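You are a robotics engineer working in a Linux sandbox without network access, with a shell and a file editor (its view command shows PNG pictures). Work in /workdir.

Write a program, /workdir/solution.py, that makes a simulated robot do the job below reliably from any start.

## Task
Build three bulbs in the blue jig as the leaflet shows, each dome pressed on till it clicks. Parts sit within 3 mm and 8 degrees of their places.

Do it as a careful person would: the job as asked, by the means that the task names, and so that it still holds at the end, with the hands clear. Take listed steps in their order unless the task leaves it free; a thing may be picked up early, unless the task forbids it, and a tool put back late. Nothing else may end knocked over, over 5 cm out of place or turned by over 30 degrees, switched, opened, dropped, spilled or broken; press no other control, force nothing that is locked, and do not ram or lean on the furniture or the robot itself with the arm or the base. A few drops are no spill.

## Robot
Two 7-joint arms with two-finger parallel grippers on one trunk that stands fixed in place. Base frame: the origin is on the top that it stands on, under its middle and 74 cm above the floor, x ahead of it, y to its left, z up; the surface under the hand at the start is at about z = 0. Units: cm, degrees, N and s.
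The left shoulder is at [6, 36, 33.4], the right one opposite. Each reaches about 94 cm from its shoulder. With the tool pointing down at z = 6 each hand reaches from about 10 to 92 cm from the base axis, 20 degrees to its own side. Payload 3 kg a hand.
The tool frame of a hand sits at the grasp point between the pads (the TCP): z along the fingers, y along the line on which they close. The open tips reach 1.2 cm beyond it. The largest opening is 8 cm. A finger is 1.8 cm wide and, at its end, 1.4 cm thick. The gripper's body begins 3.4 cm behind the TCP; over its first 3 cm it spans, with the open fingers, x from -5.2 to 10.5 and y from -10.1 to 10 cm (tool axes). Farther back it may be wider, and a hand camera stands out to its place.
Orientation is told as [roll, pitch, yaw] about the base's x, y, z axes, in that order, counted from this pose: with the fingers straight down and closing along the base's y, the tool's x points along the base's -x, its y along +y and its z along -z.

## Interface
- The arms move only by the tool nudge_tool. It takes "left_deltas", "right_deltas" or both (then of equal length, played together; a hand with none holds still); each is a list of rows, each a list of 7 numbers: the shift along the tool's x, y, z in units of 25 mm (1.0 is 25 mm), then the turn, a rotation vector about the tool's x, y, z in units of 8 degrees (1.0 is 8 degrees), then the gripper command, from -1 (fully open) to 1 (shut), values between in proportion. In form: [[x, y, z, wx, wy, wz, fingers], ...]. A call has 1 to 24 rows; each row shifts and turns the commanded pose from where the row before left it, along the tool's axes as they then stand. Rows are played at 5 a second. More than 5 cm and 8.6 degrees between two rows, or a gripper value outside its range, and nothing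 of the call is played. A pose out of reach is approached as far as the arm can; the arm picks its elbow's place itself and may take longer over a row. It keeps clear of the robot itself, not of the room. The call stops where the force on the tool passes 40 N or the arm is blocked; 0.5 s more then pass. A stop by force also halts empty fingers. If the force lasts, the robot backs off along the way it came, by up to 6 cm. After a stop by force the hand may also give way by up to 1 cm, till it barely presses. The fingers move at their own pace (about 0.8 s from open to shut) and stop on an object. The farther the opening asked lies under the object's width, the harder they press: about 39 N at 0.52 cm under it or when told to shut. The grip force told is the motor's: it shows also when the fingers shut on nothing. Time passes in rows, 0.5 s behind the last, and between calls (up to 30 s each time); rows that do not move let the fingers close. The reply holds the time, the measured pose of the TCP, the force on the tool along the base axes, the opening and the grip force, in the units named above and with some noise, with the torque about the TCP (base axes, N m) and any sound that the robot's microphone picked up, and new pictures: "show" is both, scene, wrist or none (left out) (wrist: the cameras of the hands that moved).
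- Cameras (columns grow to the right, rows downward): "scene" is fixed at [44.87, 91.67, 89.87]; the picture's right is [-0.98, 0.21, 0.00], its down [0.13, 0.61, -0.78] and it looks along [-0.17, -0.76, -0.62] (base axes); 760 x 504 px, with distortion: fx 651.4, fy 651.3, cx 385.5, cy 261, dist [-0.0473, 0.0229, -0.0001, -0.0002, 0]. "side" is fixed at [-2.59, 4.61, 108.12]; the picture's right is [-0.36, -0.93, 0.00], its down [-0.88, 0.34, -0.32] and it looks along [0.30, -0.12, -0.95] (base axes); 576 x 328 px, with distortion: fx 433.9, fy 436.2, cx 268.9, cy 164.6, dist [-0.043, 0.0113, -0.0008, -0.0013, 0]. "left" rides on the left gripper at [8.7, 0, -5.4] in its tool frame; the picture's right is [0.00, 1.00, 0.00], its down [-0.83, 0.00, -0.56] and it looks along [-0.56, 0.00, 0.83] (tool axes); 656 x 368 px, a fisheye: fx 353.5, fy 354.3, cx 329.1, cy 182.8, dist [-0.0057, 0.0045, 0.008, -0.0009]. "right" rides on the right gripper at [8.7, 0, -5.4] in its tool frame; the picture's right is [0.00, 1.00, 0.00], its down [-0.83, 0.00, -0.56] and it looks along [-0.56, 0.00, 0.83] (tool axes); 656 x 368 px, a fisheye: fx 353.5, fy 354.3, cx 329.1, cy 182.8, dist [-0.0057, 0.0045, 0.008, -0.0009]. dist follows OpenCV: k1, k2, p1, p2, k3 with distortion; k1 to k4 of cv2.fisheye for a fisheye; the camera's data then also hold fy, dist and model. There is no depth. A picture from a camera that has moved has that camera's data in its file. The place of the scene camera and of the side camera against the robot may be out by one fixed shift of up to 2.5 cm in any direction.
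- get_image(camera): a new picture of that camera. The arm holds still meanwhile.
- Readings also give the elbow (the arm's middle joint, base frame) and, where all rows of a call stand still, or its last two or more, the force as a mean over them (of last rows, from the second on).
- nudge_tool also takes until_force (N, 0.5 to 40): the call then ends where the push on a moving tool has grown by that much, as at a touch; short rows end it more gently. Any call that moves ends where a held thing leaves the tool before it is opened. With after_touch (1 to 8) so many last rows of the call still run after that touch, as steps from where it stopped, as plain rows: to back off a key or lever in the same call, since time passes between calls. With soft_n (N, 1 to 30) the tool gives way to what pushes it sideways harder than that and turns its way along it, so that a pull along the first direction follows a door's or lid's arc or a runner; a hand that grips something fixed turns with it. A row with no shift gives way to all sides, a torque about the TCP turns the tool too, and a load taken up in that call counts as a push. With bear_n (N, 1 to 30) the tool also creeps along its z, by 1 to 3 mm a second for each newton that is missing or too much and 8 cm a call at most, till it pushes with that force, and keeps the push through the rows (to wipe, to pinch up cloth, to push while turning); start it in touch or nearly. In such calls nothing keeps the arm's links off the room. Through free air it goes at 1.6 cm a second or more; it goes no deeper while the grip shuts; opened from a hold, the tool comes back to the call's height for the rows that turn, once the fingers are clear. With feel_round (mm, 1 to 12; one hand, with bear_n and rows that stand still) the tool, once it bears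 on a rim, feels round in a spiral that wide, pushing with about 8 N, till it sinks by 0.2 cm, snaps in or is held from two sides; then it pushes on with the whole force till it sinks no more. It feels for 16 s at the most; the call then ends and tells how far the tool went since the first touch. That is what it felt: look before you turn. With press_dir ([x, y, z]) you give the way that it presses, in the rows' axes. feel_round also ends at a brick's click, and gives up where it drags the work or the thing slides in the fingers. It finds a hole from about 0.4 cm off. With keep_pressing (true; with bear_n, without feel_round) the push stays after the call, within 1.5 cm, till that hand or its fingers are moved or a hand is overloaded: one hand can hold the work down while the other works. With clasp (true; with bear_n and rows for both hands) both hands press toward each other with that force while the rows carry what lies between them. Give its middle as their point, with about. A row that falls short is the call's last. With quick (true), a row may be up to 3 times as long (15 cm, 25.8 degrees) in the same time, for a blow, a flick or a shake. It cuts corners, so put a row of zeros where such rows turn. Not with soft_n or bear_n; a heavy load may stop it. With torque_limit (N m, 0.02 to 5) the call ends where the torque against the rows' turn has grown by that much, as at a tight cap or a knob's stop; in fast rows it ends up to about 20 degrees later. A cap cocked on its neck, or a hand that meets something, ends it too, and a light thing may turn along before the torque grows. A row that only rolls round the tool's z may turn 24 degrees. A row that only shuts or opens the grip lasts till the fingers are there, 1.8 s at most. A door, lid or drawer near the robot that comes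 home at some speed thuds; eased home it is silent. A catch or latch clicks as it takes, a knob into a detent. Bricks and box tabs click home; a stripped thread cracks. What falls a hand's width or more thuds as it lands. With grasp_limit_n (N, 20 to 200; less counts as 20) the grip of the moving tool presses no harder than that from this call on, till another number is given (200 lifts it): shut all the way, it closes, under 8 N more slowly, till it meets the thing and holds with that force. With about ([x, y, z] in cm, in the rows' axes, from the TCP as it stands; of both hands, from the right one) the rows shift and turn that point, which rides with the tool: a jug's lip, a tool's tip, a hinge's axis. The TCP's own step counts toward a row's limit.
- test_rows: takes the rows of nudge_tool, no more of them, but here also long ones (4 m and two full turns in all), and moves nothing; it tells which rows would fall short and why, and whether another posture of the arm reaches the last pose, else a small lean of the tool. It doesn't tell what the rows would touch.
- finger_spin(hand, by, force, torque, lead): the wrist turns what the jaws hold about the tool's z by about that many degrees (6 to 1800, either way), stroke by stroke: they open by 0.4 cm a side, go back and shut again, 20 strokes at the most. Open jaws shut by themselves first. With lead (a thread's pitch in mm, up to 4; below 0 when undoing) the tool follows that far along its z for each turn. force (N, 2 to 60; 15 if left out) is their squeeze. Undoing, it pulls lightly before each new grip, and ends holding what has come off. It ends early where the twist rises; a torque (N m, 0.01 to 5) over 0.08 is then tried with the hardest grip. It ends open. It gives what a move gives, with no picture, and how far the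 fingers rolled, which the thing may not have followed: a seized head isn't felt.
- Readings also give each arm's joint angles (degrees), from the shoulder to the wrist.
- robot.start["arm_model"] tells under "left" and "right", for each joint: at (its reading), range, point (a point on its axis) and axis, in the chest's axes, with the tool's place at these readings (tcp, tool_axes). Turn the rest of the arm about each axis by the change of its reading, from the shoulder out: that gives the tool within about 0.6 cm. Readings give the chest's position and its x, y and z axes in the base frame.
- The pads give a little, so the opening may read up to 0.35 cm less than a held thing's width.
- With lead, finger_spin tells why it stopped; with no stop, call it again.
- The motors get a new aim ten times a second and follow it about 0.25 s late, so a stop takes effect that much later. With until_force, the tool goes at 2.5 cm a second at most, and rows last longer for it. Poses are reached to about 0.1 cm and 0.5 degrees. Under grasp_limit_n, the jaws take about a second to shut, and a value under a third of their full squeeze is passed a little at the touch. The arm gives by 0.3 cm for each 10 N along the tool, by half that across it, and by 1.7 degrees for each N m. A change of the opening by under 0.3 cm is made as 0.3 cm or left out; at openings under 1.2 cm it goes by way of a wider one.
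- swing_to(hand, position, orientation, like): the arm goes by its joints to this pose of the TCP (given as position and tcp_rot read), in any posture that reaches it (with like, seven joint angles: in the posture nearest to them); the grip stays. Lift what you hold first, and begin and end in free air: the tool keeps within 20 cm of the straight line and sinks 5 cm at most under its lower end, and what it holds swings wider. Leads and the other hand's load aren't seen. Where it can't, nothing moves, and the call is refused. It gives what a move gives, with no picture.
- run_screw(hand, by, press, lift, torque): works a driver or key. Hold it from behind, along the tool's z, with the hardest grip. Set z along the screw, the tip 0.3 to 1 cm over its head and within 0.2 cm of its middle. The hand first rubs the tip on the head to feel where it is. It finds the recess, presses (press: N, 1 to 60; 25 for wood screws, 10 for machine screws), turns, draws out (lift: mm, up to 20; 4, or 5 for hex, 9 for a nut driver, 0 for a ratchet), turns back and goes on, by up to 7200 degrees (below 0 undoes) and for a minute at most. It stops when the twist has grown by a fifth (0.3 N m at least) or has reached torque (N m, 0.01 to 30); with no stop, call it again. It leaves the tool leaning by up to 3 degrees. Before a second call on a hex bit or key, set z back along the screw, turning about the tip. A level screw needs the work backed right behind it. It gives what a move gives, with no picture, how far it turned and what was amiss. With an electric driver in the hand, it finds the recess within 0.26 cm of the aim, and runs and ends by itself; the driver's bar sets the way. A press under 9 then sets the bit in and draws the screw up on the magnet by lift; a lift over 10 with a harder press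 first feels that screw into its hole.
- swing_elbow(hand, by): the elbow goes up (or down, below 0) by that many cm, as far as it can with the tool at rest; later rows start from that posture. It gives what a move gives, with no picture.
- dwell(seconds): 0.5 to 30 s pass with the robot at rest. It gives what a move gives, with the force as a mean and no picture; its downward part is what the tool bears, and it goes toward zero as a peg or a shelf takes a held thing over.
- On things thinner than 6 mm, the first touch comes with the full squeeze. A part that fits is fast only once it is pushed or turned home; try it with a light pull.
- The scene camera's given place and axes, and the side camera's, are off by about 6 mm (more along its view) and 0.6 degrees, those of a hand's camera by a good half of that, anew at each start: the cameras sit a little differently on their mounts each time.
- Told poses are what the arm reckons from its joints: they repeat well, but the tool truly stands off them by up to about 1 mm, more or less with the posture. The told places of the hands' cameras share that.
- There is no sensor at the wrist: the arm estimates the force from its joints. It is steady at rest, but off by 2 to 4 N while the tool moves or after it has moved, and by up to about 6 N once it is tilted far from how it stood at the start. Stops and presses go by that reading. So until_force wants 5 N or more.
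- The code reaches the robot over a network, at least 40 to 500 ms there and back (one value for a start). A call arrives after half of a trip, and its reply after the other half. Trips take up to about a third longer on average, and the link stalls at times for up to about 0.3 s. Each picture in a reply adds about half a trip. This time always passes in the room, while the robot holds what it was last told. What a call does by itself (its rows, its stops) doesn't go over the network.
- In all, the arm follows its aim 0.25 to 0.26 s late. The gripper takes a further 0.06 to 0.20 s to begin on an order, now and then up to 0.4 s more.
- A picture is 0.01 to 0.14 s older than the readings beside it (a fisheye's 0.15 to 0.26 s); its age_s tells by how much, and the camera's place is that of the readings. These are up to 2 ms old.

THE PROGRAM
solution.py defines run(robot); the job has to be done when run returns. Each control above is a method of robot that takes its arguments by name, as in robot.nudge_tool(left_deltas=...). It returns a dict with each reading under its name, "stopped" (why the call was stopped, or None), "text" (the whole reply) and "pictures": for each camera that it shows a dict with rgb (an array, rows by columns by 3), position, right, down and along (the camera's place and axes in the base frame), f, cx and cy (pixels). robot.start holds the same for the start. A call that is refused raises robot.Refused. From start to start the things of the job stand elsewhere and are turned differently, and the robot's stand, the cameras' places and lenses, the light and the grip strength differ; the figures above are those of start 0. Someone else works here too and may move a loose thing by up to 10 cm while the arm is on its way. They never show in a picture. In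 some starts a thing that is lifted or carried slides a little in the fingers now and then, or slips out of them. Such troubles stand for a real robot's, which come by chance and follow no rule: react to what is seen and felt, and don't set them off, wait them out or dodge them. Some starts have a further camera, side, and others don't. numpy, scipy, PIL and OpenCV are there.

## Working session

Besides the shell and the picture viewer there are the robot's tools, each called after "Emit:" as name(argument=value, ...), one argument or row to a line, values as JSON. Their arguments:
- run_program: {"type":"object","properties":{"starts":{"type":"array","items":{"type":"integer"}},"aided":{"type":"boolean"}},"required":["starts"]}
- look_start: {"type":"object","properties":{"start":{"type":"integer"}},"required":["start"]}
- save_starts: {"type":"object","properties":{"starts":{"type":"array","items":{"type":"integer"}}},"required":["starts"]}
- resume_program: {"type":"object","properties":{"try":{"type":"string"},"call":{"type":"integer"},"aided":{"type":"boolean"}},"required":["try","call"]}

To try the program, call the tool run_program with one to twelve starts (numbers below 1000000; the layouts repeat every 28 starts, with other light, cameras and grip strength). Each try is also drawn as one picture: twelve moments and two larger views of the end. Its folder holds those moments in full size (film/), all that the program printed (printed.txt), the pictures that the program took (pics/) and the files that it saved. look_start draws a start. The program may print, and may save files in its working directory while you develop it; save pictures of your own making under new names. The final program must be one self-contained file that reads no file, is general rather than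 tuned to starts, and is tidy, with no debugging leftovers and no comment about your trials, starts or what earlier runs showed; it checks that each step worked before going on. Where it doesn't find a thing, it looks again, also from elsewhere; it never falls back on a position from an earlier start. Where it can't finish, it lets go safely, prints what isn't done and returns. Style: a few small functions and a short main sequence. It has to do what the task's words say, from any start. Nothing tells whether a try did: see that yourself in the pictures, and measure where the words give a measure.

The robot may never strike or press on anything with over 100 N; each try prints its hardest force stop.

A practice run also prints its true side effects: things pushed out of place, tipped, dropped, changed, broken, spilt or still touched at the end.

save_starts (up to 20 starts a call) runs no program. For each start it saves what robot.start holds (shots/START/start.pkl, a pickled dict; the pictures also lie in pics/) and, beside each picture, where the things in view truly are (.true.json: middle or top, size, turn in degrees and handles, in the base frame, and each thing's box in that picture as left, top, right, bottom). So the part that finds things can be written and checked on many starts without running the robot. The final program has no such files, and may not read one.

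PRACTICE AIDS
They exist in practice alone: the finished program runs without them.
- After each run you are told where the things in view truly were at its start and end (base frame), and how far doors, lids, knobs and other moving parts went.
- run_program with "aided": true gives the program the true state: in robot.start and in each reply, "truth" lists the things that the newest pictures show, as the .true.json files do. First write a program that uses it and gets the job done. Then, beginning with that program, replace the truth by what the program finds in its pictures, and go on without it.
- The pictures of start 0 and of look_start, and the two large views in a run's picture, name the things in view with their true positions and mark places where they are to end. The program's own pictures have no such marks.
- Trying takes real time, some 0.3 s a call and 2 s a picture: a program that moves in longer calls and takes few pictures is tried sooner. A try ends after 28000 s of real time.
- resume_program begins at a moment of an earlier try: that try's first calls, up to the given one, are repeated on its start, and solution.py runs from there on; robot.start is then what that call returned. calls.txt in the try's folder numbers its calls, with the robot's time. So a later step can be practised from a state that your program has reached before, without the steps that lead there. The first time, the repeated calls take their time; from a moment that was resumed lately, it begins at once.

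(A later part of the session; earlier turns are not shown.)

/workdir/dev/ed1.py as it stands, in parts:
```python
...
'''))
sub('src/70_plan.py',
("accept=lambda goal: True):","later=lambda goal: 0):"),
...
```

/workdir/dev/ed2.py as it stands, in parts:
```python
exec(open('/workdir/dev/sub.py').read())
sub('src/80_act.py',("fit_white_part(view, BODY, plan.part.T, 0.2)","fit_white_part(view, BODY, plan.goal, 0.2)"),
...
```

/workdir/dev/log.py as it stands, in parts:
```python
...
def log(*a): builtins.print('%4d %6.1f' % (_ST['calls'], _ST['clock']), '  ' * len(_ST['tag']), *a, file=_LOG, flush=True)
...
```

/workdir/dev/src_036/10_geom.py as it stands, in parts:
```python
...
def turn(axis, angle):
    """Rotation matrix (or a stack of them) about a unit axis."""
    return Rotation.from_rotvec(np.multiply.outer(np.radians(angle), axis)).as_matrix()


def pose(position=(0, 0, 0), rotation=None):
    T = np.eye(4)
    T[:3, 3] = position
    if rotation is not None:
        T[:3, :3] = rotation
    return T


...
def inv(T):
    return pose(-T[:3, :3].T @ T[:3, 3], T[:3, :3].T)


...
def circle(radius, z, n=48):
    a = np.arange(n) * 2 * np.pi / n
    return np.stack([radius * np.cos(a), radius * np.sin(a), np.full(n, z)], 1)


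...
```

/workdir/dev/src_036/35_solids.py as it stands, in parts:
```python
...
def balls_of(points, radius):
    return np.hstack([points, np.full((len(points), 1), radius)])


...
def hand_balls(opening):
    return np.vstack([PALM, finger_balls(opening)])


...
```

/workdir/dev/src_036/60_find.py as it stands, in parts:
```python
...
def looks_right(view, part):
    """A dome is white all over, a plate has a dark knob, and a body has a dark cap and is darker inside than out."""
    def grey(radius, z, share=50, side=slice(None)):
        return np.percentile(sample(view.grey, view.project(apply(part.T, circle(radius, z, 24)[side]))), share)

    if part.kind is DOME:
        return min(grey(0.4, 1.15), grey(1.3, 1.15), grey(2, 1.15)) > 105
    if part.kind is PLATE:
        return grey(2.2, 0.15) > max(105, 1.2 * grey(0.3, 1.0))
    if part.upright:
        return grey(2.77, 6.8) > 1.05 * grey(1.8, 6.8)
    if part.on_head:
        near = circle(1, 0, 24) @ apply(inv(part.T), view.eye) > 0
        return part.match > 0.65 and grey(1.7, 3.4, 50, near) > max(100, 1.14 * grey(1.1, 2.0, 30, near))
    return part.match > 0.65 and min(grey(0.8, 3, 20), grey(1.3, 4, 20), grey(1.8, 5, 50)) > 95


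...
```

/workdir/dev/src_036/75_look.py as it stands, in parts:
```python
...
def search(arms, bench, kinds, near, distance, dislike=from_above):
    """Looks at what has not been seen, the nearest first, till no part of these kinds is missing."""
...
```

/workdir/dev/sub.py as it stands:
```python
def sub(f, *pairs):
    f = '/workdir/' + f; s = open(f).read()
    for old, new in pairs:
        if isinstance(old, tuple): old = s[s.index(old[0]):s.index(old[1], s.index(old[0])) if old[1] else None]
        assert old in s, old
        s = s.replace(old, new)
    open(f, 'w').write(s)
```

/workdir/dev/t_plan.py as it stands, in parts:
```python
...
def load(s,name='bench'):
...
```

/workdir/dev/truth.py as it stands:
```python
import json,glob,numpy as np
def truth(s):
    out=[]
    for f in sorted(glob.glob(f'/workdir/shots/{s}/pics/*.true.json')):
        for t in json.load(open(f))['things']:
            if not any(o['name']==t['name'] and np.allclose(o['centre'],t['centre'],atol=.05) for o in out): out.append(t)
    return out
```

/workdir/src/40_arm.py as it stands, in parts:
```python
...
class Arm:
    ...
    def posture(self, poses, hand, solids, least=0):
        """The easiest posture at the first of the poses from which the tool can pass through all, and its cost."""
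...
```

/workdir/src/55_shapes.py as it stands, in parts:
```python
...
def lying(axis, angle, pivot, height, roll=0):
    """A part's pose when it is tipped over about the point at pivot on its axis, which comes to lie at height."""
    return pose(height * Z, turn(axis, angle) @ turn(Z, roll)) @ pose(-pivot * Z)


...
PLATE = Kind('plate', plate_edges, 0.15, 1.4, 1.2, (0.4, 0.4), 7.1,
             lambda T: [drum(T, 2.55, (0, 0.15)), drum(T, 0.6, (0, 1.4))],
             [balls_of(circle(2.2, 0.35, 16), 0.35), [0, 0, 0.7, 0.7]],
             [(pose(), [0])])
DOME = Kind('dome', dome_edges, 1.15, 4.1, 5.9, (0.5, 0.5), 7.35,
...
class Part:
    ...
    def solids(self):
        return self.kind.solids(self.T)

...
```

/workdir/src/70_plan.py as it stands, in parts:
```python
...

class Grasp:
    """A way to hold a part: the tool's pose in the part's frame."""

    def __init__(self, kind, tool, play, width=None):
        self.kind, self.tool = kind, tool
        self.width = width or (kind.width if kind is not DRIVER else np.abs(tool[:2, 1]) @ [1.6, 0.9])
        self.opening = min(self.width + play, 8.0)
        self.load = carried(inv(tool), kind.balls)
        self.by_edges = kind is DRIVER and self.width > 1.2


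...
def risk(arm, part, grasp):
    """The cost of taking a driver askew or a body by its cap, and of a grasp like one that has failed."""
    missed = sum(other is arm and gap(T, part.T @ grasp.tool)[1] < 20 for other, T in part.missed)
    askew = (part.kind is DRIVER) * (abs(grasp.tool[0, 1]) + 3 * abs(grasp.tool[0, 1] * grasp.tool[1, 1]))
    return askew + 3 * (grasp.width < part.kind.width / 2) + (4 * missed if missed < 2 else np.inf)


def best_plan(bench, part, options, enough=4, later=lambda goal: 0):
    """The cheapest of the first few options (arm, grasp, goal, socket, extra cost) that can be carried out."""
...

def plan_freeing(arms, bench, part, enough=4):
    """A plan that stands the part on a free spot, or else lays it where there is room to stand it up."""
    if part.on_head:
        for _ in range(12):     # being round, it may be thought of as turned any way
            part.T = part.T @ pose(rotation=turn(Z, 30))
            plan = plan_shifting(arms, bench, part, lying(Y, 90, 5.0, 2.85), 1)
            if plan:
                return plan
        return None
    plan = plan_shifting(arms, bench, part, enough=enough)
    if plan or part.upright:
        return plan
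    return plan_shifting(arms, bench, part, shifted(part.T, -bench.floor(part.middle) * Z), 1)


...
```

View /workdir/dev/m1.png

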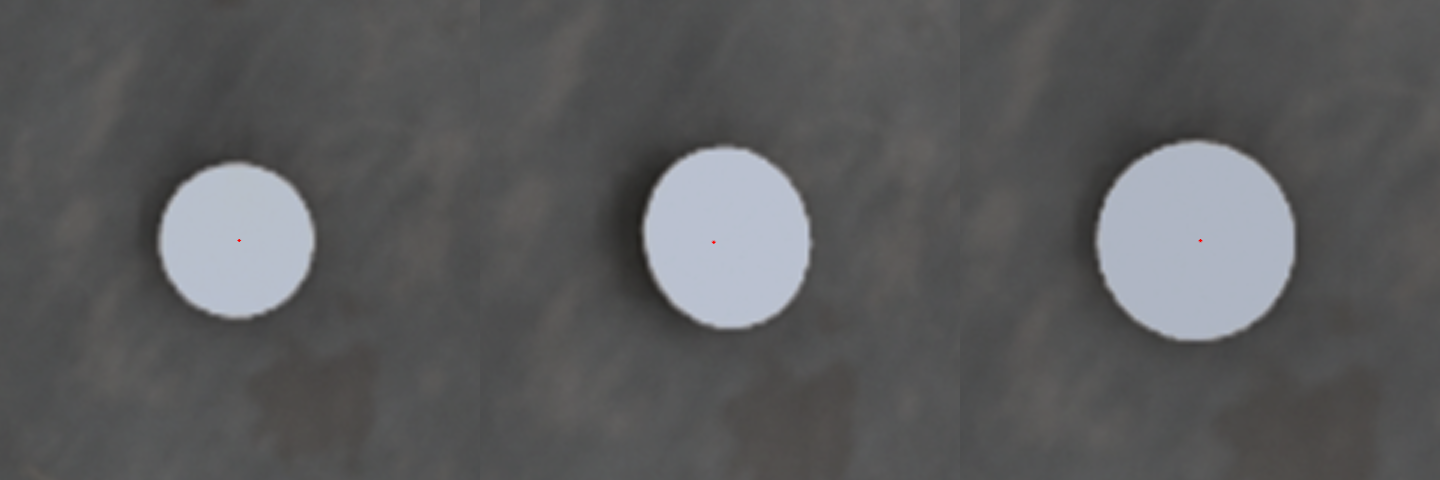

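```bash
cd /workdir && cat src/78_close.py src/50_edges.py; cat dev/log.py; ls dev
```

```text
# ---------------------------------------------------------------- measuring at close range

def hide_nearer(view, bench, point, but=()):
    for part in sum(bench.bulbs, bench.parts):
        if part not in but and np.linalg.norm(part.middle - view.eye) < np.linalg.norm(point - view.eye):
            view.hide(part.hull)


def refit(view, bench, part):
    """Looks for the part where it was last seen. Whether it is there, as far as the picture can tell."""
    hide_nearer(view, bench, part.middle, [part])
    if view.shows(view.project(part.hull)).mean() < 0.6:
        return True
    if part.kind is DRIVER:
        new = fit_driver(view, part.T, (-4, 0, 4))
    else:
        new = fit_white_part(view, part.kind, part.T)
    if new is None or new.match < (0.8 if part.kind is DRIVER else 0.55):
        return False
    part.T = new.T
    return True


def fit_held_white_part(view, tool, held, width):
    """Domes and bodies give a little in the grip, and any part may have slid down."""
    def shape(eye):
        edges = held.kind.edges(eye)
        x, y, _ = apply(T, edges[:, 0]).T
        return edges[(x > 0) | (np.abs(y) < width / 2 + 0.1)]

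    squash = {DOME: min((width + 0.15) / DOME.width, 1), BODY: 0.99}.get(held.kind, 1)
    to_camera = inv(view.T) @ tool @ np.diag([1, squash, 1, 1])
    spread, best = [0.3, 0.1, 0.3, 1, 0.01 if held.kind is DOME else 5, 0.01], (held.T, 0)
    for slide in np.arange(0, 2.5 if held.kind is BODY else 1, 0.4):
        T = shifted(held.T, -slide * tool[2, :3])
        x, match, _ = fit_edges([(view, view.grey, shape)], lambda x: [to_camera @ twist(x) @ T],
                                spread, (14, 9, 5, 3, 2))
        if match > best[1] + 0.05:
            best = twist(x) @ T, match
    return best


def fit_held_driver(view, tool, held):
    """The picture can't tell how far off the driver is; on the line of sight, the likeliest place is taken."""
    pinch = pose([0, 0, 0.9])
    fits = []
    for angle in range(-24, 25, 3):
        swung = pinch @ pose(rotation=turn(Y, angle)) @ inv(pinch)
        match, T, pixel = match_driver(view, [tool @ swung @ held.T], 0.8, 22)
        fits.append((match - 0.01 * (angle != 0) - 0.001 * abs(angle), T, pixel))
    match, T, pixel = max(fits, key=lambda fit: fit[0])
    if T is None:
        return held.T, 0
    T, eye, sight = inv(tool) @ T, apply(inv(tool), view.eye), view.rays(pixel) @ tool[:3, :3]
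    eye -= 0.06 * X         # its colours show a little toward the camera
    middle, weights = apply(T, DRIVER.middle), sight / np.array([0.13, 0.13, 0.07]) ** 2
    return shifted(T, eye + sight * ((middle - eye) @ weights) / (sight @ weights) - middle), match


def measure_held(arm, view):
    """Finds how the part really sits between the fingers. Of a body held by its cap, too little can be seen."""
    held = arm.held
    if not arm.holds:
        raise Stuck(f'the {held.kind.name} has slipped out of the fingers')
    if held.kind is DRIVER:
        T, held.match = fit_held_driver(view, arm.tool, held)
    else:
        T, held.match = fit_held_white_part(view, arm.tool, held, arm.width)
    if held.match > (0.75 if held.kind is DRIVER else 0.45) and arm.width > held.kind.width / 2:
        held.T = T


def find_in_body(view, body):
    """The driver as it stands or leans in the body at this pose, or None."""
    centre = body @ pose(4.6 * Z)
    poses = [centre @ pose(rotation=turn(X, b) @ turn(Y, a)) @ pose(-DRIVER.middle)
             for a, b in grid(range(-45, 46, 9), range(-36, 37, 9))]
    match, T, pixel = match_driver(view, poses, 1.0, 12)
    if match < 0.55:
        return None
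    return Part(DRIVER, shifted(T, view.on_level(pixel, centre[2, 3]) - centre[:3, 3]), match)


def measure_seat(view, bench, socket, kind):
    """How far the socket, or the rim of the body in it, is from where it was thought to be."""
    bulb = bench.bulbs[socket]
    hide_nearer(view, bench, bench.seat(BODY, socket)[:3, 3], bulb)
    if bulb:
        old, point = bulb[0].T, BODY.height * Z
        new, match, _ = fit_pose(view, body_edges, old, [0.3, 0.3, 0.3, 0.5, 0.5, 0.01], (9, 5, 3, 2), BODY.height)
    else:
        old, point = bench.jig, [(socket - 1) * PITCH, 0, 3.1]
        new, match = fit_jig(view, old, [0.2, 0.2, 0.04, 0.2, 0.2, 0.4], (9, 5, 3, 2))
    expected, seen = apply(old, point), apply(new, point)
    if kind is DRIVER:      # like the driver itself, the rim is placed by its known height
        seen = view.on_level(view.project(seen), expected[2])
    return (seen - expected) * (match > 0.4)
# ---------------------------------------------------------------- fitting outlines to pictures
# A shape is a function of the eye's place in the thing's frame. It gives the edges that can be seen
# from there as rows of [point, direction across the edge toward its brighter side].

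GLARE = 0.4     # by about so many pixels, bright things may look larger or smaller all round


def edge(points, tangents, brighter, eye):
    across = unit(np.cross(tangents, points - eye))
    return np.stack([points, across * np.sign((across * brighter).sum(1))[:, None]], 1)


def hoop(radius, z, brighter, eye, n=48, centre=0.0):
    """A level circle, brighter on its outside (1) or its inside (-1)."""
    out = circle(1.0, 0.0, n)
    return edge(centre + radius * out + z * Z, out[:, [1, 0, 2]] * [-1, 1, 0], brighter * out, eye)


def line(a, b, brighter, eye, n):
    a, b = np.array(a, float), np.array(b, float)
    return edge(a + np.outer((np.arange(n) + 0.5) / n, b - a), b - a, brighter, eye)


def lathe_outline(profile, eye, n=48):
    """The outline of a bright, convex, turned thing, given its (r, z) corners from bottom to top."""
    steps = np.diff(profile, axis=0)
    normals = unit(steps[:, ::-1] * [1, -1])
    out = circle(1.0, 0.0, n)
    rest = normals[:, 1] * eye[2] - (normals * profile[:-1]).sum(1)
    facing = np.outer(normals[:, 0], out @ eye) + rest[:, None] > 0
    k, a = np.nonzero(facing[:-1] != facing[1:])
    outward = normals[k] + normals[k + 1]
    edges = [edge(profile[k + 1, :1] * out[a] + profile[k + 1, 1:] * Z, out[a][:, [1, 0, 2]] * [-1, 1, 0],
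                  -outward[:, :1] * out[a] - outward[:, 1:] * Z, eye)]
    cosines = -rest / np.where(normals[:, 0] > 0, normals[:, 0] * np.hypot(*eye[:2]) + 1e-9, np.nan)
    for k in np.flatnonzero(np.abs(cosines) < 1):
        count = max(round(np.linalg.norm(steps[k]) * n / 18), 1)
        along = profile[k] + np.outer((np.arange(count) + 0.5) / count, steps[k])
        for angle in np.arctan2(eye[1], eye[0]) + np.arccos(cosines[k]) * np.array([-1, 1]):
            plane = np.array([[np.cos(angle), np.sin(angle), 0], Z])
            edges.append(np.stack([along @ plane, np.tile(-normals[k] @ plane, (count, 1))], 1))
    return np.concatenate(edges)


def passes(edges, eye, z, centre=0.0):
    """How far from the axis the lines of sight to the edges cross the height z."""
    points = edges[:, 0]
    crossing = points + (eye - points) * ((z - points[:, 2]) / (eye[2] - points[:, 2]))[:, None]
    return np.linalg.norm((crossing - centre)[:, :2], axis=1)


def find_edges(view, image, edges, T, reach):
    """Looks for each edge within reach (pixels) of where the pose T in the camera's frame puts it.

    Gives the normal of the plane of sight through it, whether it is in view and whether it was found."""
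    points, across = apply(T, edges[:, 0]), edges[:, 1] @ T[:3, :3].T
    pixel = np.linalg.norm(points, axis=1, keepdims=True) / view.f[0]
    sideways = np.cross(unit(points), across)
    offsets = np.arange(-reach - 1.5, reach + 1.6, 0.5)
    spots = points[:, None, None] + pixel[:, None, None] * (
        offsets[:, None, None] * across[:, None, None] + np.array([[-1.0], [0], [1]]) * sideways[:, None, None])
    pixels = view.project(apply(view.T, spots))
    slope = 2 * ndimage.gaussian_filter1d(sample(image, pixels).mean(2), 1.2, 1, order=1)
    before, here, after = slope[:, 2:-4], slope[:, 3:-3], slope[:, 4:-2]
    peaks = here * (here >= before) * (here > after) * view.shows(pixels[:, 3:-3, 1])
    rows = np.arange(len(edges))
    best = (peaks * np.exp(-0.5 * (offsets[3:-3] / reach) ** 2)).argmax(1)
    a, b, c = before[rows, best], here[rows, best], after[rows, best]
    shift = offsets[3:-3][best] + np.clip(0.25 * (a - c) / np.minimum(a - 2 * b + c, -1e-6), -0.5, 0.5)
    normals = unit(np.cross(sideways, points + shift[:, None] * pixel * across))
    shown = view.shows(pixels[:, len(offsets) // 2, 1])
    return normals, shown, shown & (peaks[rows, best] > 3)


def fit_edges(sights, places, spread, reaches):
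    """Fits parameters x, which are expected within spread of 0, to the pictures.

    sights lists (view, image, shape); places(x) gives the pose of each shape in its camera's frame.
    Returns x, the share of the edges in view that match, and the share of the edges in view."""
    spread = np.r_[spread, GLARE]
    x = np.zeros(len(spread))
    for reach in reaches:
        seen = []
        for (view, image, shape), T in zip(sights, places(x[:-1])):
            edges = shape(inv(T)[:3, 3])
            normals, shown, found = find_edges(view, image, edges, T, reach)
            seen.append((edges[found, 0], normals[found] * view.f[0], shown))

        def misses(x):
            return x[-1] + np.concatenate([(unit(apply(T, points)) * normals).sum(1)
                                           for (points, normals, _), T in zip(seen, places(x[:-1]))])

        start = misses(x)
        slopes = np.stack([(misses(x + 1e-3 * step) - start) * 1e3 for step in np.diag(spread)], 1)
        left = start
        for tolerance in np.geomspace(reach, max(reach / 5, 0.4), 4):
            weighted = slopes.T / (1 + (left / tolerance) ** 2) / 0.8 ** 2
            step = -np.linalg.solve(weighted @ slopes + np.eye(len(x)), weighted @ start + x / spread)
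            left = start + slopes @ step
        x = x + step * spread
    shown = np.concatenate([s for _, _, s in seen])
    return x[:-1], (np.abs(left) < 1).sum() / max(shown.sum(), 1), shown.mean()


def fit_pose(view, shape, T, spread, reaches, pivot):
    """The pose near T at which the shape fits best; spread is along and about the base's axes."""
    centre = pose(apply(T, pivot * Z))
    to_camera, rest = inv(view.T) @ centre, inv(centre) @ T
    x, match, shown = fit_edges([(view, view.grey, shape)], lambda x: [to_camera @ twist(x) @ rest], spread, reaches)
    return centre @ twist(x) @ rest, match, shown


# ======== dev logging
import pickle, time, traceback, builtins
np.set_printoptions(precision=2, suppress=True, linewidth=220)
LIMIT = 2000
_LOG = open('log.txt', 'w'); _ST = {'clock': 0, 'truth': None, 'n': 0, 'calls': 0, 'tag': []}; _T0 = time.time()
def log(*a): builtins.print('%4d %6.1f' % (_ST['calls'], _ST['clock']), '  ' * len(_ST['tag']), *a, file=_LOG, flush=True)
def fmt(a):
    if isinstance(a, Part): return '<%s %s yaw%.0f tilt%.1f m%.2f d%.0f>' % (a.kind.name, a.T[:3, 3], yaw_of(a.T[:3, 0]), tilt_of(a.T), a.match, a.distance)
    if isinstance(a, Kind): return a.name
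    if isinstance(a, Stroke): return '<stroke %s %s %s %s>' % (a.arm.name, fmt(a.part), fmt(a.start), a.shift)
    if isinstance(a, Arm): return a.name
    if isinstance(a, Plan): return '<plan %s %s cost%.1f sock%s goal%s g%s>' % (a.arm.name, fmt(a.part), a.cost, a.socket, a.goal[:3, 3], rotvec(a.grasp.tool[:3, :3] @ DOWN).round())
    if isinstance(a, np.ndarray) and a.shape == (4, 4): return 'T%s%s' % (a[:3, 3], rotvec(a[:3, :3] if a[2, 2] > 0 else a[:3, :3] @ DOWN).round(1))
    if isinstance(a, (View, Bench)) or callable(a): return ''
    if isinstance(a, (list, tuple)): return '' if a and isinstance(a[0], (Arm, View)) else '[' + ' '.join(fmt(x) for x in a) + ']'
    if isinstance(a, float): return '%.2f' % a
    return str(a)
def _wrap(name, enter):
    f = globals().get(name)
    if f is None: return
    def g(*a, **k):
        if enter: log(name, *[fmt(x) for x in a])
        _ST['tag'].append(name); t = time.process_time()
        try: r = f(*a, **k)
        except Stuck as e: log('STUCK', e); raise
        finally: _ST['tag'].pop()
        if r is not None or not enter: log('=' if enter else name + ' =', fmt(r), '(%.1fs)' % (time.process_time() - t) if time.process_time() - t > 3 else '')
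        return r
    globals()[name] = g
for _n in 'find_jig calibrate search inspect pick set_down insert check recover put_aside drag'.split(): _wrap(_n, True)
for _n in 'fit_mount pocket_turn press'.split(): _wrap(_n, False)
_call = Arm.call
_TR = open('trace.txt', 'w'); _CALLS = open('calls.pkl', 'wb')
def _c(self, control, **a):
    q0 = self.joints
    if _ST['clock'] > LIMIT: raise SystemExit
    try: r = _call(self, control, **a)
    except Stuck as e:
        log('REFUSED', control, self.name, 'from', fmt(self.tool), q0, 'to', np.array(a.get('position')), np.array(a.get('like')), 'other', self.other.joints, 'w', self.width); raise
    _ST['calls'] += 1; _ST['clock'] = r.get('clock', _ST['clock'])
    pickle.dump((control, a, {k: v for k, v in r.items() if k not in ('pictures', 'text')}), _CALLS); _CALLS.flush()
    rows = a.get(self.name + '_deltas')
    what = ('n%d g%.2f ' % (len(rows), 4 - 4 * rows[0][6]) + ' '.join('%s=%s' % (k[:5], v) for k, v in a.items() if 'deltas' not in k)) if rows else ('off%.0f' % np.abs(self.joints - a['like']).max() if 'like' in a else '')
    builtins.print('%4d %6.1f' % (_ST['calls'], _ST['clock']), '/'.join(_ST['tag'][-1:]), self.name[0], control[:5], what, fmt(self.tool), 'w%.2f' % self.width, 'F', self.told(self.name + '_ft_force').round(0), self.joints.round() if 'like' in a else '', str(r.get('stopped') or '')[:18], r.get('heard') or '', file=_TR, flush=True)
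    if r.get('stopped') or r.get('heard'): log('!', str(r.get('stopped'))[11:17], str(r.get('stopped'))[30:70].replace('the force on the tool changed', 'F'), r.get('heard') or '', self.tool[:3, 3], 'w', self.width, 'foot %.2f' % (self.tool @ self.held.T)[2, 3] if self.held else '')
    if control == 'get_image':
        _ST['n'] += 1; tr = r.get('truth'); tr = tr['things'] if isinstance(tr, dict) else tr
        pickle.dump(dict(pic=r['pictures'][self.name], p=self.tool[:3, 3], R=self.tool[:3, :3], arm=self.name, w=self.width, truth=tr, q=self.joints, qo=self.other.joints,
                         mount=self.mount, tag='/'.join(_ST['tag']), held=self.held and (self.held.kind.name, self.held.T)), open('v%03d.pkl' % _ST['n'], 'wb'))
        _ST['truth'] = tr
        log('pic', _ST['n'], self.name[0], fmt(self.tool))
    return r
Arm.call = _c
_run = run
def run(robot):
    try: _run(robot)
    except Exception: log(traceback.format_exc()); raise
    finally: log('real', time.time() - _T0, 'cpu', time.process_time())
_route = Arm.route
def _r2(self, goal, solids):
    try: return _route(self, goal, solids)
    except Stuck: log('NO ROUTE', self.name, self.joints, goal, self.chain.tool(np.array([self.joints, goal]))[:, :3, 3].ravel()); raise
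Arm.route = _r2

def _true(kind, near):
    ts = [t for t in _ST['truth'] or [] if t['name'].endswith(kind.name)]
    t = min(ts, key=lambda t: np.linalg.norm(np.array(t['centre']) - near), default=None)
    return t
def _err(part, T):
    c = apply(T, part.kind.height / 2 * Z); t = _true(part.kind, c)
    if t is None: return np.full(3, np.nan), ''
    return c - t['centre'], 'tilt %.1f/%s yaw %.0f/%s' % (tilt_of(T), t.get('tilt'), yaw_of(T[:3, 0]), t.get('yaw'))
_refit = refit
def refit(view, bench, part):
    old = part.T; r = _refit(view, bench, part); e, n = _err(part, part.T)
    log('REFIT', part.kind.name, r, 'moved', part.T[:3, 3] - old[:3, 3], 'err', e, n); return r
_mh = measure_held
def measure_held(arm, view, **k):
    old = arm.held.T; _mh(arm, view, **k); e, n = _err(arm.held, arm.tool @ arm.held.T); e0, _ = _err(arm.held, arm.tool @ old); _ST['he'] = e; _ST['R'] = arm.tool[:3, :3]
    log('HELD0' if k else 'HELD', arm.held.kind.name, 'm%.2f w%.2f' % (arm.held.match, arm.width), 'prior err', e0 @ _ST['R'], 'err', e @ _ST['R'], n)
_ms = measure_seat
def measure_seat(view, bench, socket, kind):
    r = _ms(view, bench, socket, kind); est = bench.seat(BODY, socket)[:3, 3] + r + 3.4 * Z
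    t = _true(BODY, est) if bench.bulbs[socket] else None
    tc = np.array(t['centre']) if t else np.array([round(bench.jig[0, 3] - .2) + .2, round(bench.jig[1, 3]) - (socket - 1) * PITCH, 4.6])
    log('SEAT shift', r, 'err', (est - tc) @ _ST['R'], 'REL', (est - tc - _ST['he']) @ _ST['R']); return r
def _dump(name, arms, bench):
    P = lambda p: (p.kind.name, p.T, p.match, p.distance)
    pickle.dump(dict(jig=bench.jig,tray=bench.tray,fixed=bench.fixed,screens=bench.screens,seen=bench.seen,parts=[P(p) for p in bench.parts],bulbs=[[P(p) for p in b] for b in bench.bulbs],mounts=[a.mount for a in arms],failed=[a.failed for a in arms]),open(name,'wb'))
_cp = choose_plan
def choose_plan(arms, bench, kind):
    _dump('last.pkl', arms, bench); t = time.process_time(); r = _cp(arms, bench, kind)
    if time.process_time() - t > 15: log('NOTE plan%.0fs' % (time.process_time() - t))
    return r
_fa = fit_all
def fit_all(arms, bench, kind):
    if kind is BODY:
        _dump('bench.pkl', arms, bench)
    log('=====', kind.name, [len(bench.loose(k)) for k in KINDS]); _fa(arms, bench, kind)
_fib = find_in_body
def find_in_body(view, body):
    d = _fib(view, body); t = _true(DRIVER, body[:3, 3] + 4 * Z) or dict(centre=[0, 0, 0], yaw=0)
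    log('INBODY', d and '%s axis %s m%.2f' % (d.middle - body[:3, 3] * [1, 1, 0], d.T[:3, 2], d.match), 'TRUE', np.array(t['centre']) - body[:3, 3] * [1, 1, 0], t.get('tilt'), t['yaw'], t.get('foot_top_z'))
    return d
_wrap('stroke_upright', True)
askew.py
base.py
brief.py
cal0.npy
carry.py
e10.py
e12.py
e20.py
e21.py
e8.py
e9.py
ed1.py
ed2.py
exp_common.py
fk0.py
imp.sh
latest_benches.txt
lib.py
log.py
m1.png
m2.png
m2.py
m_jig.py
m_parts.py
mc
meas.py
mk_resume.py
mock.py
model.py
mont.py
odd.py
plan_all.sh
relstat.py
scenes0.png
scenes1.png
scenes2.png
scenes3.png
scenes4.png
scenes5.png
scenes6.png
slides.py
src_032
src_036
sub.py
t_100.py
t_379.py
t_abc.py
t_cmd.py
t_conf.py
t_dome.py
t_dome2.py
t_drop.py
t_dz.py
t_find.py
t_fit.py
t_fixed.py
t_held.py
t_held3.py
t_held4.py
t_heldbody.py
t_keep.py
t_keep2.py
t_kin.py
t_last.py
t_mc.py
t_mcv.py
t_mix.py
t_mock.py
t_near.py
t_off.py
t_pairs.py
t_pairs2.py
t_plan.py
t_pocket.py
t_pocket2.py
t_q4.py
t_q5.py
t_ref.py
t_rel.py
t_route.py
t_seat.py
t_seat2.py
t_short.py
t_sock.py
t_tilt.py
t_tray.py
t_why.py
t_why2.py
t_wild.py
t_x.py
t_yaw.py
tp_a.txt
tp_b.txt
track.py
truth.py
x_askew.py
x_bodies.py
x_drag.py
x_flip.py
x_force.py
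x_resume.py
x_rrt.py
```

```bash
cd /workdir && cat > dev/drops.py <<'EOF'
import glob,re,collections
tot=collections.Counter(); out=[]; n=0
for d in sorted(glob.glob('/workdir/runs/0[2-9]*_start*')):
    try: L=open(d+'/log.txt').read().splitlines()
    except: continue
    n+=1; k=None; i=0; t0=0
    for l in L:
        m=re.search(r'([\d.]+) +pick +<plan (\w+) <(\w+)',l)
        if m: k=m.group(3); i+=1; tot[k]+=1
        if 'left the tool' in l and ' ! ' in l: out.append((d[-12:],k,i,l.split()[1]))
print(n,tot); print(collections.Counter(o[1] for o in out))
print(' | '.join('%s %s#%d'%(o[0][-3:],o[1],o[2]) for o in out))
EOF
python3 dev/drops.py
```

```text
201 Counter({'driver': 809, 'body': 804, 'plate': 500, 'dome': 458})
Counter({'body': 21, 'plate': 5, 'driver': 3})
109 body#3 | 109 plate#10 | 113 body#9 | 128 body#5 | 138 plate#12 | 170 driver#7 | 172 body#5 | 172 body#8 | 173 body#4 | 173 body#4 | 201 body#3 | 184 body#5 | 188 body#5 | 213 body#5 | 195 plate#11 | 197 driver#12 | 253 body#5 | 269 body#1 | 288 driver#5 | 292 plate#13 | 325 body#1 | 325 body#3 | 325 body#8 | 325 body#11 | 184 body#3 | 325 body#1 | 325 body#6 | 379 plate#11 | 402 body#1
```

```bash
cd /workdir && cat dev/slides.py; python3 dev/slides.py dome 032 035 036 041 042 043 | tail -20; cat dev/x_flip.py dev/x_askew.py | head -70; cat dev/t_find.py | head -50
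```

```text
import glob,re,sys,numpy as np
np.set_printoptions(precision=2,suppress=True,linewidth=200)
for grp in sys.argv[2:]:
    kind=sys.argv[1]; sl=[]; out=[]; n=0
    for d in sorted(sum((glob.glob(f'/workdir/runs/{g}_start*') for g in grp.split(',')),[])):
        L=open(d+'/log.txt').read().split('\n'); cur=None; first=False
        for l in L:
            m=re.search(r' pick +<plan \w+ <(\w+) .*tilt([\d.]+)',l)
            if m: cur=m.group(1); up=float(m.group(2))<20; first=True; n+=cur==kind
            if cur==kind and first and f'HELD {kind}' in l:
                e=np.array(re.search(r'prior err \[([^\]]*)\]',l).group(1).split(),float); first=False
                if np.linalg.norm(e)>0.45: sl.append((d[-12:],round(np.linalg.norm(e),2),'' if up else 'lying'))
            if cur==kind and ('left the tool' in l or 'slipped' in l or 'thud' in l): out.append((d[-12:],l.split()[0],'' if up else 'lying')); cur=None
    print(grp,'picks',n,'slides',len(sl),sorted(float(s[1]) for s in sl),'out',len(out),out)
032 picks 39 slides 0 [] out 0 []
035 picks 37 slides 0 [] out 0 []
036 picks 42 slides 0 [] out 0 []
041 picks 38 slides 0 [] out 0 []
042 picks 36 slides 0 [] out 0 []
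043 picks 37 slides 0 [] out 0 []

# ==== dev: stand a body on its head, forget it, then fit the bodies only
def _to(arms, bench, part, gs, rest):
    holds = [(arm, g) for arm in arms for g in gs if pick_posture(arm, bench, part, g)[0] is not None]
    goals = [(stood(rest, BODY, spot, a, 0), c) for spot, c in free_spots(arms, bench, part) for a in range(0, 360, 30)]
    plan = best_plan(bench, part, [(arm, g, goal, None, c) for arm, g in holds[:12] for goal, c in goals], 1)
    if plan: pick(bench, plan); carry(bench, plan); set_down(bench, plan)
    return plan
def _flip(arms, bench):
    for part in sorted(bench.loose(BODY), key=lambda p: p.upright - p.middle[0] / 100):
        inspect(arms, bench, part)
        if part.upright:
            if not _to(arms, bench, part, list(grasps(bench, part, 180, [35, -35, 45])), lying(Y, 72.5, 5.0, 2.5)): continue
            inspect(arms, bench, part)
        gs = [Grasp(BODY, inv(part.T) @ above(pose(apply(part.T, 1.4 * Z), pointing(yaw_of(part.T[:3, 2]) + a, l)), (finger_balls(0), 0.2)), 2.6, 2.4)
              for a, l in ((180, 35), (180, 30), (180, 40))]
        rest = lying(Y, 157, 6.8, 1.25)
        if _to(arms, bench, part, gs, rest):
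            bench.parts.remove(part); log('NOTE flipped'); return
_fa2 = fit_all
def fit_all(arms, bench, kind):
    if kind is not BODY: return
    try: _flip(arms, bench)
    except Stuck: log('NOTE flipfail'); recover(arms, bench)
    _fa2(arms, bench, kind)
LIMIT = 1200

# ==== dev: let drivers go badly over the pocket
_ins = insert; _rng = np.random.default_rng(int(time.time() * 1000) % 100000)
def insert(bench, plan):
    if plan.part.kind is not DRIVER: return _ins(bench, plan)
    arm, height = plan.arm, plan.arm.sent[2, 3]
    T = aim(bench, plan)
    h = _rng.choice([1.15, 1.15, 1.15, 2.5]); a = _rng.choice([0, 180, 90, 270, 90, 270, 45, 135]) + _rng.normal(0, 10)
    off = turn(Z, a) @ X * (_rng.uniform(.35, .55) if h < 2 else _rng.uniform(0.2, .4))
    log('STAGE h', h, 'off', off)
    approach(arm, shifted(T, h * Z + off)); let_go(arm, 1.3); lift(arm, height)
    count_in(bench, plan)
_sd = settle_driver
def settle_driver(bench, plan):
    try: _sd(bench, plan)
    except Impasse: log('GAVE UP'); bench.unchecked = None
_fa2 = fit_all
def fit_all(arms, bench, kind):
    if kind in (BODY, DRIVER): _fa2(arms, bench, kind)
exec(open('/workdir/dev/lib.py').read()); exec(open('/workdir/dev/truth.py').read())
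NAME={'bulb body':BODY,'bulb driver':DRIVER,'diode plate':PLATE,'opal dome':DOME}
JY={28:-13,34:-43,39:-53,41:-38,45:-13.5,51:-3}
bad=[]; errs={k.name:[] for k in KINDS}; tt=[]
for s in JY:
    tr=[t for t in truth(s%28) if t['name'] in NAME]; lf=[t for t in truth(s%28) if t['name']=='leaflet' and abs(t['centre'][1]-JY[s])<40]
    def floor(p): return 0.6 if abs(p[0]-29)<7.15 and abs(p[1]-JY[s]-29)<11.4 else 0.0
    for i,d in enumerate(pickle.load(open(f'runs/011_start{s}/shots.pkl','rb'))):
        v=mkview(d); H,W=v.grey.shape
        for y in (36,-36): v.hide(np.vstack([circle(7,0)+[6,y,0],circle(6,30)+[6,y,0],grid([-9.4,6],[y-9.5,y+9.5],[0,2])]))
        Lf=pose([lf[0]['centre'][0],lf[0]['centre'][1],0],turn(Z,lf[0]['yaw'])) if lf else pose([60,-55.2,0],turn(Z,-94.5))
        v.hide(apply(Lf,np.vstack([grid([-21.5,21.5],[-10,10],[0]),grid([-21.5,21.5],[10],[27])])))
        G=v.on_level(grid(range(H),range(W))[:,::-1].reshape(H,W,2),2.0)
        allowed=(G[...,0]>-5)&(G[...,0]<57)&(np.abs(G[...,1]-JY[s])<59)&(v.hidden==0)&(np.linalg.norm(G-v.eye,axis=-1)<1.6*v.eye[2])
        t0=time.time(); ps=find_white_parts(v,allowed,floor); t1=time.time(); ps+=find_drivers(v,allowed,floor); tt.append((t1-t0,time.time()-t1))
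        used=set()
        for t in tr:
            k=NAME[t['name']]; c=np.array(t['centre']); px=v.project(c)
            vis=v.shows(v.project(c+circle(k.width/2+.3,0,12))).all() and allowed[int(px[1]),int(px[0])]
            m=[p for p in ps if p.kind is k and np.linalg.norm(apply(p.T,Z*t['size'][2]/2)-c)<1.5]
            if m:
                p=m[0]; used.add(id(p)); e=apply(p.T,Z*t['size'][2]/2)-c; ye=0
                if k is DRIVER and t['tilt']==0: ye=wrap(yaw_of(p.T[:3,0])-t['yaw'])
                if k is BODY and t['tilt']==0 and np.hypot(*(v.eye-c)[:2])<.4*v.eye[2]:
                    a,q=pocket_turn(v,p.T); print('   pocket',round(wrap(a+yaw_of(p.T[:3,0])-t['yaw'],180)),round(q,3),round(p.distance))
                errs[k.name].append([*e,ye,tilt_of(p.T)-t['tilt'],p.match])
                if abs(tilt_of(p.T)-t['tilt'])>10 or abs(ye)>25: print(s,i,'WRONG',t['name'],t['centre'],t['tilt'],round(tilt_of(p.T)),round(ye),round(p.match,2)); bad.append(draw(v,[],centre=c,size=80,s=3))
            elif vis: print(s,i,'MISSED',t['name'],t['centre'],t['tilt'],round(np.linalg.norm(c-v.eye))); bad.append(draw(v,[],centre=c,size=80,s=3))
        for p in ps:
            if id(p) not in used: print(s,i,'FALSE',p.kind.name,p.middle,round(p.match,2)); bad.append(draw(v,[p.hull[::5]],centre=p.middle,size=80,s=3))
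for k,e in errs.items(): e=np.array(e); print(k,len(e),'mean',e.mean(0),'sd',e.std(0),'min match',e[:,-1].min())
print(np.mean(tt,0),np.max(tt,0))
if bad: sheet(bad[:32],8)
```

```bash
cd /workdir && cp -r src dev/src_043 && python3 - <<'EOF'
exec(open('/workdir/dev/sub.py').read())
sub('src/55_shapes.py', ('''             [balls_of(circle(2.2, 0.35, 16), 0.35), [0, 0, 0.7, 0.7]],
             [(pose(), [0])])''', '''             [balls_of(circle(2.2, 0.35, 16), 0.35), [0, 0, 0.7, 0.7]],
             [(pose(), [0]), (lying(Y, 180, 1.4, 0), [0]), (lying(Y, 147, 0.15, 1.38), range(0, 360, 20))])'''))
sub('src/60_find.py', ('''    """A dome is white all over, a plate has a dark knob, and a body has a dark cap and is darker inside than out."""''',
'''    """A dome is white all over, and so is the back of a plate, which has a dark knob on its front.

    A body has a dark cap and is darker inside than out."""'''),
('''    if part.kind is PLATE:
        return grey(2.2''', '''    if part.kind is PLATE and part.on_head:
        return part.match > 0.8 and min(grey(0.4, 0, 10), grey(1.3, 0, 10), grey(2, 0, 10)) > 105
    if part.kind is PLATE:
        return grey(2.2'''))
sub('src/70_plan.py', ('''def plan_freeing(arms, bench, part, enough=4):
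    """A plan that stands the part on a free spot, or else lays it where there is room to stand it up."""
    if part.on_head:
''', '''def plan_passing(arms, bench, plate):
    """A plan that takes a plate that lies on its knob by the edge, and holds the knob out toward the other arm."""
    holds = [Grasp(PLATE, pose(-0.4 * Z, turn(Z, angle)), 2.1, 5.05) for angle in range(0, 360, 30)]
    holds = [grasp for grasp in holds if abs((plate.T @ grasp.tool)[2, 1]) < 0.1]
    return best_plan(bench, plate, [
        (arm, grasp, pose(MEETING, turn(X, 90 * arm.side) @ turn(Z, roll)) @ inv(grasp.tool), None,
         risk(arm, plate, grasp)) for arm, grasp, roll in product(arms, holds, range(0, 360, 90))], 1)


def plan_freeing(arms, bench, part, enough=4):
    """A plan that stands the part on a free spot, or else brings it into a pose from which that can be done."""
    if part.on_head and part.kind is PLATE:
        return plan_passing(arms, bench, part)
    if part.on_head:
'''), ('''class Grasp:''', '''MEETING = [45, 0, 30]       # where a part is passed from hand to hand


class Grasp:'''))
EOF
cat dev/t_plan.py; cat dev/mock.py | head -60; cat dev/latest_benches.txt | xargs
```

```text
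exec(open('/workdir/dev/lib.py').read()); exec(open('/workdir/dev/mock.py').read()); exec(open('/workdir/dev/truth.py').read())
KN={k.name:k for k in KINDS}
def load(s,name='bench'):
    f=sorted(glob.glob(f'/workdir/runs/*_start{s}/{name}.pkl'))[-1]
    d=pickle.load(open(f,'rb')); b=Bench()
    for k in 'jig tray fixed screens seen'.split(): setattr(b,k,d[k])
    b.origin=pose(b.jig[:3,3])
    b.parts=[Part(KN[n],T,m,dd) for n,T,m,dd in d['parts']]
    b.bulbs=[[Part(KN[n],T,m,dd) for n,T,m,dd in bu] for bu in d.get('bulbs',[[],[],[]])]
    if abs(b.fixed[4][1][0]-14.6)<.01: b.fixed[4:5]=[box(b.jig, (-12.5, 12.5), (-3, 3), (0, JIG_TOP)),*[drum(b.jig @ pose(x * X), 0.5, (0, 0.55)) for x in (-13.55, 13.55)]]
    b.fixed.append(box(b.jig, (-14.7, 14.7), (-1.15, 1.15), (0, 0.32)))
    m=Mock(s); reading=dict(m.start)
    arms=L,R=Arm(m,reading,'left'),Arm(m,reading,'right'); L.other,R.other=R,L
    for a in arms: a.park(Bench().solids()); a.calibrated=True
    return arms,b,d
def desc(p): return '%s c%.1f s%s lean%.0f'%(p.arm.name[0],p.cost,p.socket if p.socket is not None else p.goal[:2,3].round(),np.degrees(np.arccos(-(p.part.T@p.grasp.tool)[2,2])))
if __name__=='__main__':
  for s in map(int,sys.argv[1:]):
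    arms,b,d=load(s); out=[]; t0=time.process_time()
    for kind in KINDS:
      for _ in range(12):
        if not b.open_sockets(kind): break
        t=time.process_time()
        p=choose_plan(arms,b,kind); dt=time.process_time()-t; dt=' %.0fs'%dt if dt>8 else ''
        if p is None:
            part=b.loose(kind)[0]; out.append('FAIL %s%s%s socks%s'%(kind.name,part.middle[:2].round(),dt,b.open_sockets(kind))); b.parts.remove(part); k=b.open_sockets(kind)[0]; part.T=b.seat(kind,k); b.bulbs[k].append(part); continue
        lean=round(180-tilt_of(p.grasp.tool))
        out.append(p.part.kind.name[:2]+('' if p.socket is not None else '%s>%s'%(p.part.middle[:2].round(),p.goal[:2,3].round())).replace('.','').replace('  ',' ').replace('[ ','[')+p.arm.name[0].upper()+'%.0f'%p.cost+('/%d'%lean if lean else '')+dt)
        p.part.T=p.goal; p.part.moved=True
        if p.socket is not None: b.parts.remove(p.part); p.part.T=b.seat(kind,p.socket); b.bulbs[p.socket].append(p.part)
    print(s%28,b.jig[1,3].round(),' '.join(out),'%.0fs'%(time.process_time()-t0),flush=True)
# kinematic stand-in for the robot
class Mock:
    class Refused(Exception): pass
    def __init__(s, n):
        s.start = pickle.load(open(f'/workdir/shots/{n % 28}/start.pkl', 'rb'))
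        s.C = {h: Chain(s.start['arm_model'][h], np.array(s.start['chest position'])) for h in ('left', 'right')}
        s.q = {h: np.array(s.start[h + '_joint angles']) for h in s.C}
        s.w = {h: 8.0 for h in s.C}; s.clock = 0; s.log = []
        s.cam = {h: inv(s.C[h].tool(s.q[h])[0]) @ View(s.start['pictures'][h]).told for h in s.C}
    def reply(s, dt=1):
        s.clock += dt
        r = {'stopped': None, 'clock': s.clock, 'text': '', 'pictures': {}}
        for h in s.C:
            T = s.C[h].tool(s.q[h])[0]
            r.update({h + '_position': T[:3, 3].tolist(), h + '_tcp_rot': Rotation.from_matrix(T[:3, :3] @ DOWN).as_euler('xyz', True).tolist(),
                      h + '_joint angles': s.q[h].tolist(), h + '_width': s.w[h], h + '_ft_force': [0, 0, 0]})
        return r
    def swing_to(s, hand, position, orientation, like):
        T = pose(position, Rotation.from_euler('xyz', orientation, True).as_matrix() @ DOWN)
        q, ok = s.C[hand].follow(like, T)
        if not ok[0]: raise s.Refused('mock')
        dt = 1.3 + np.abs(q[0] - s.q[hand]).max() / 50
        s.q[hand] = q[0]; s.log.append('swing'); return s.reply(dt)
    def nudge_tool(s, left_deltas=None, right_deltas=None, **kw):
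        for h, rows in (('left', left_deltas), ('right', right_deltas)):
            if rows is None: continue
            T = s.C[h].tool(s.q[h])[0]
            for r in rows:
                r = np.array(r); assert np.linalg.norm(r[:3]) <= 2.001 and np.linalg.norm(r[3:6]) * 8 <= 8.6
                T = T @ twist(np.r_[r[:3] * 2.5, r[3:6] * 8]); s.q[h] = s.C[h].follow(s.q[h], T)[0][0]; s.w[h] = 4 - 4 * r[6]
        s.log.append('nudge'); return s.reply(0.6 + 0.2 * len(rows or left_deltas))
    def dwell(s, seconds): return s.reply(seconds)
    def get_image(s, camera):
        r = s.reply(0.1); T = s.C[camera].tool(s.q[camera])[0] @ s.cam[camera]; s.log.append('pic')
        r['pictures'] = {camera: dict(s.start['pictures'][camera], position=T[:3, 3], right=T[:3, 0], down=T[:3, 1], along=T[:3, 2])}
        return r
224 225 198 227 228 229 202 203 204 233 206 207 208 209 210 183 184 213 214 215 216 189 218 219 192 221 222 195
```

```bash
cd /workdir && cat > dev/t_meet.py <<'EOF'
__name__='x'
exec(open('/workdir/dev/t_plan.py').read())
arms,b,d=load(229)
sol=b.solids()
for P in ([35,0,30],[45,0,30],[55,0,35],[40,0,40],[50,0,45],[30,0,40],[35,0,50]):
    out=[]
    for arm in arms:
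        row=[]
        for roll in range(0,360,90):
            T=pose(P,turn(X,90*arm.side)@turn(Z,roll))
            q,c=arm.posture([T@pose(-12*Z),T],hand_balls(7),sol)
            row.append('%4.1f'%c)
        out.append(' '.join(row))
    print(P,' | '.join(out))
EOF
python3 dev/t_meet.py
```

```text
[35, 0, 30]  inf  3.6  3.6  3.7 |  4.1  3.7  3.6  3.6
[45, 0, 30]  5.0  1.7  1.7  1.9 |  3.2  1.7  1.5  1.5
[55, 0, 35]  3.4  1.4  1.4  1.5 |  1.7  1.2  1.2  1.2
[40, 0, 40]  3.0  1.4  2.6  2.6 |  3.0  2.6  2.6  1.4
[50, 0, 45]  1.6  1.3  1.3  1.3 |  1.6  1.3  1.3  1.3
[30, 0, 40]  3.0  3.0  4.1  3.0 |  3.0  3.2  4.1  3.0
[35, 0, 50]  3.3  1.3  1.3  1.4 |  3.3  1.4  1.3  1.3
```

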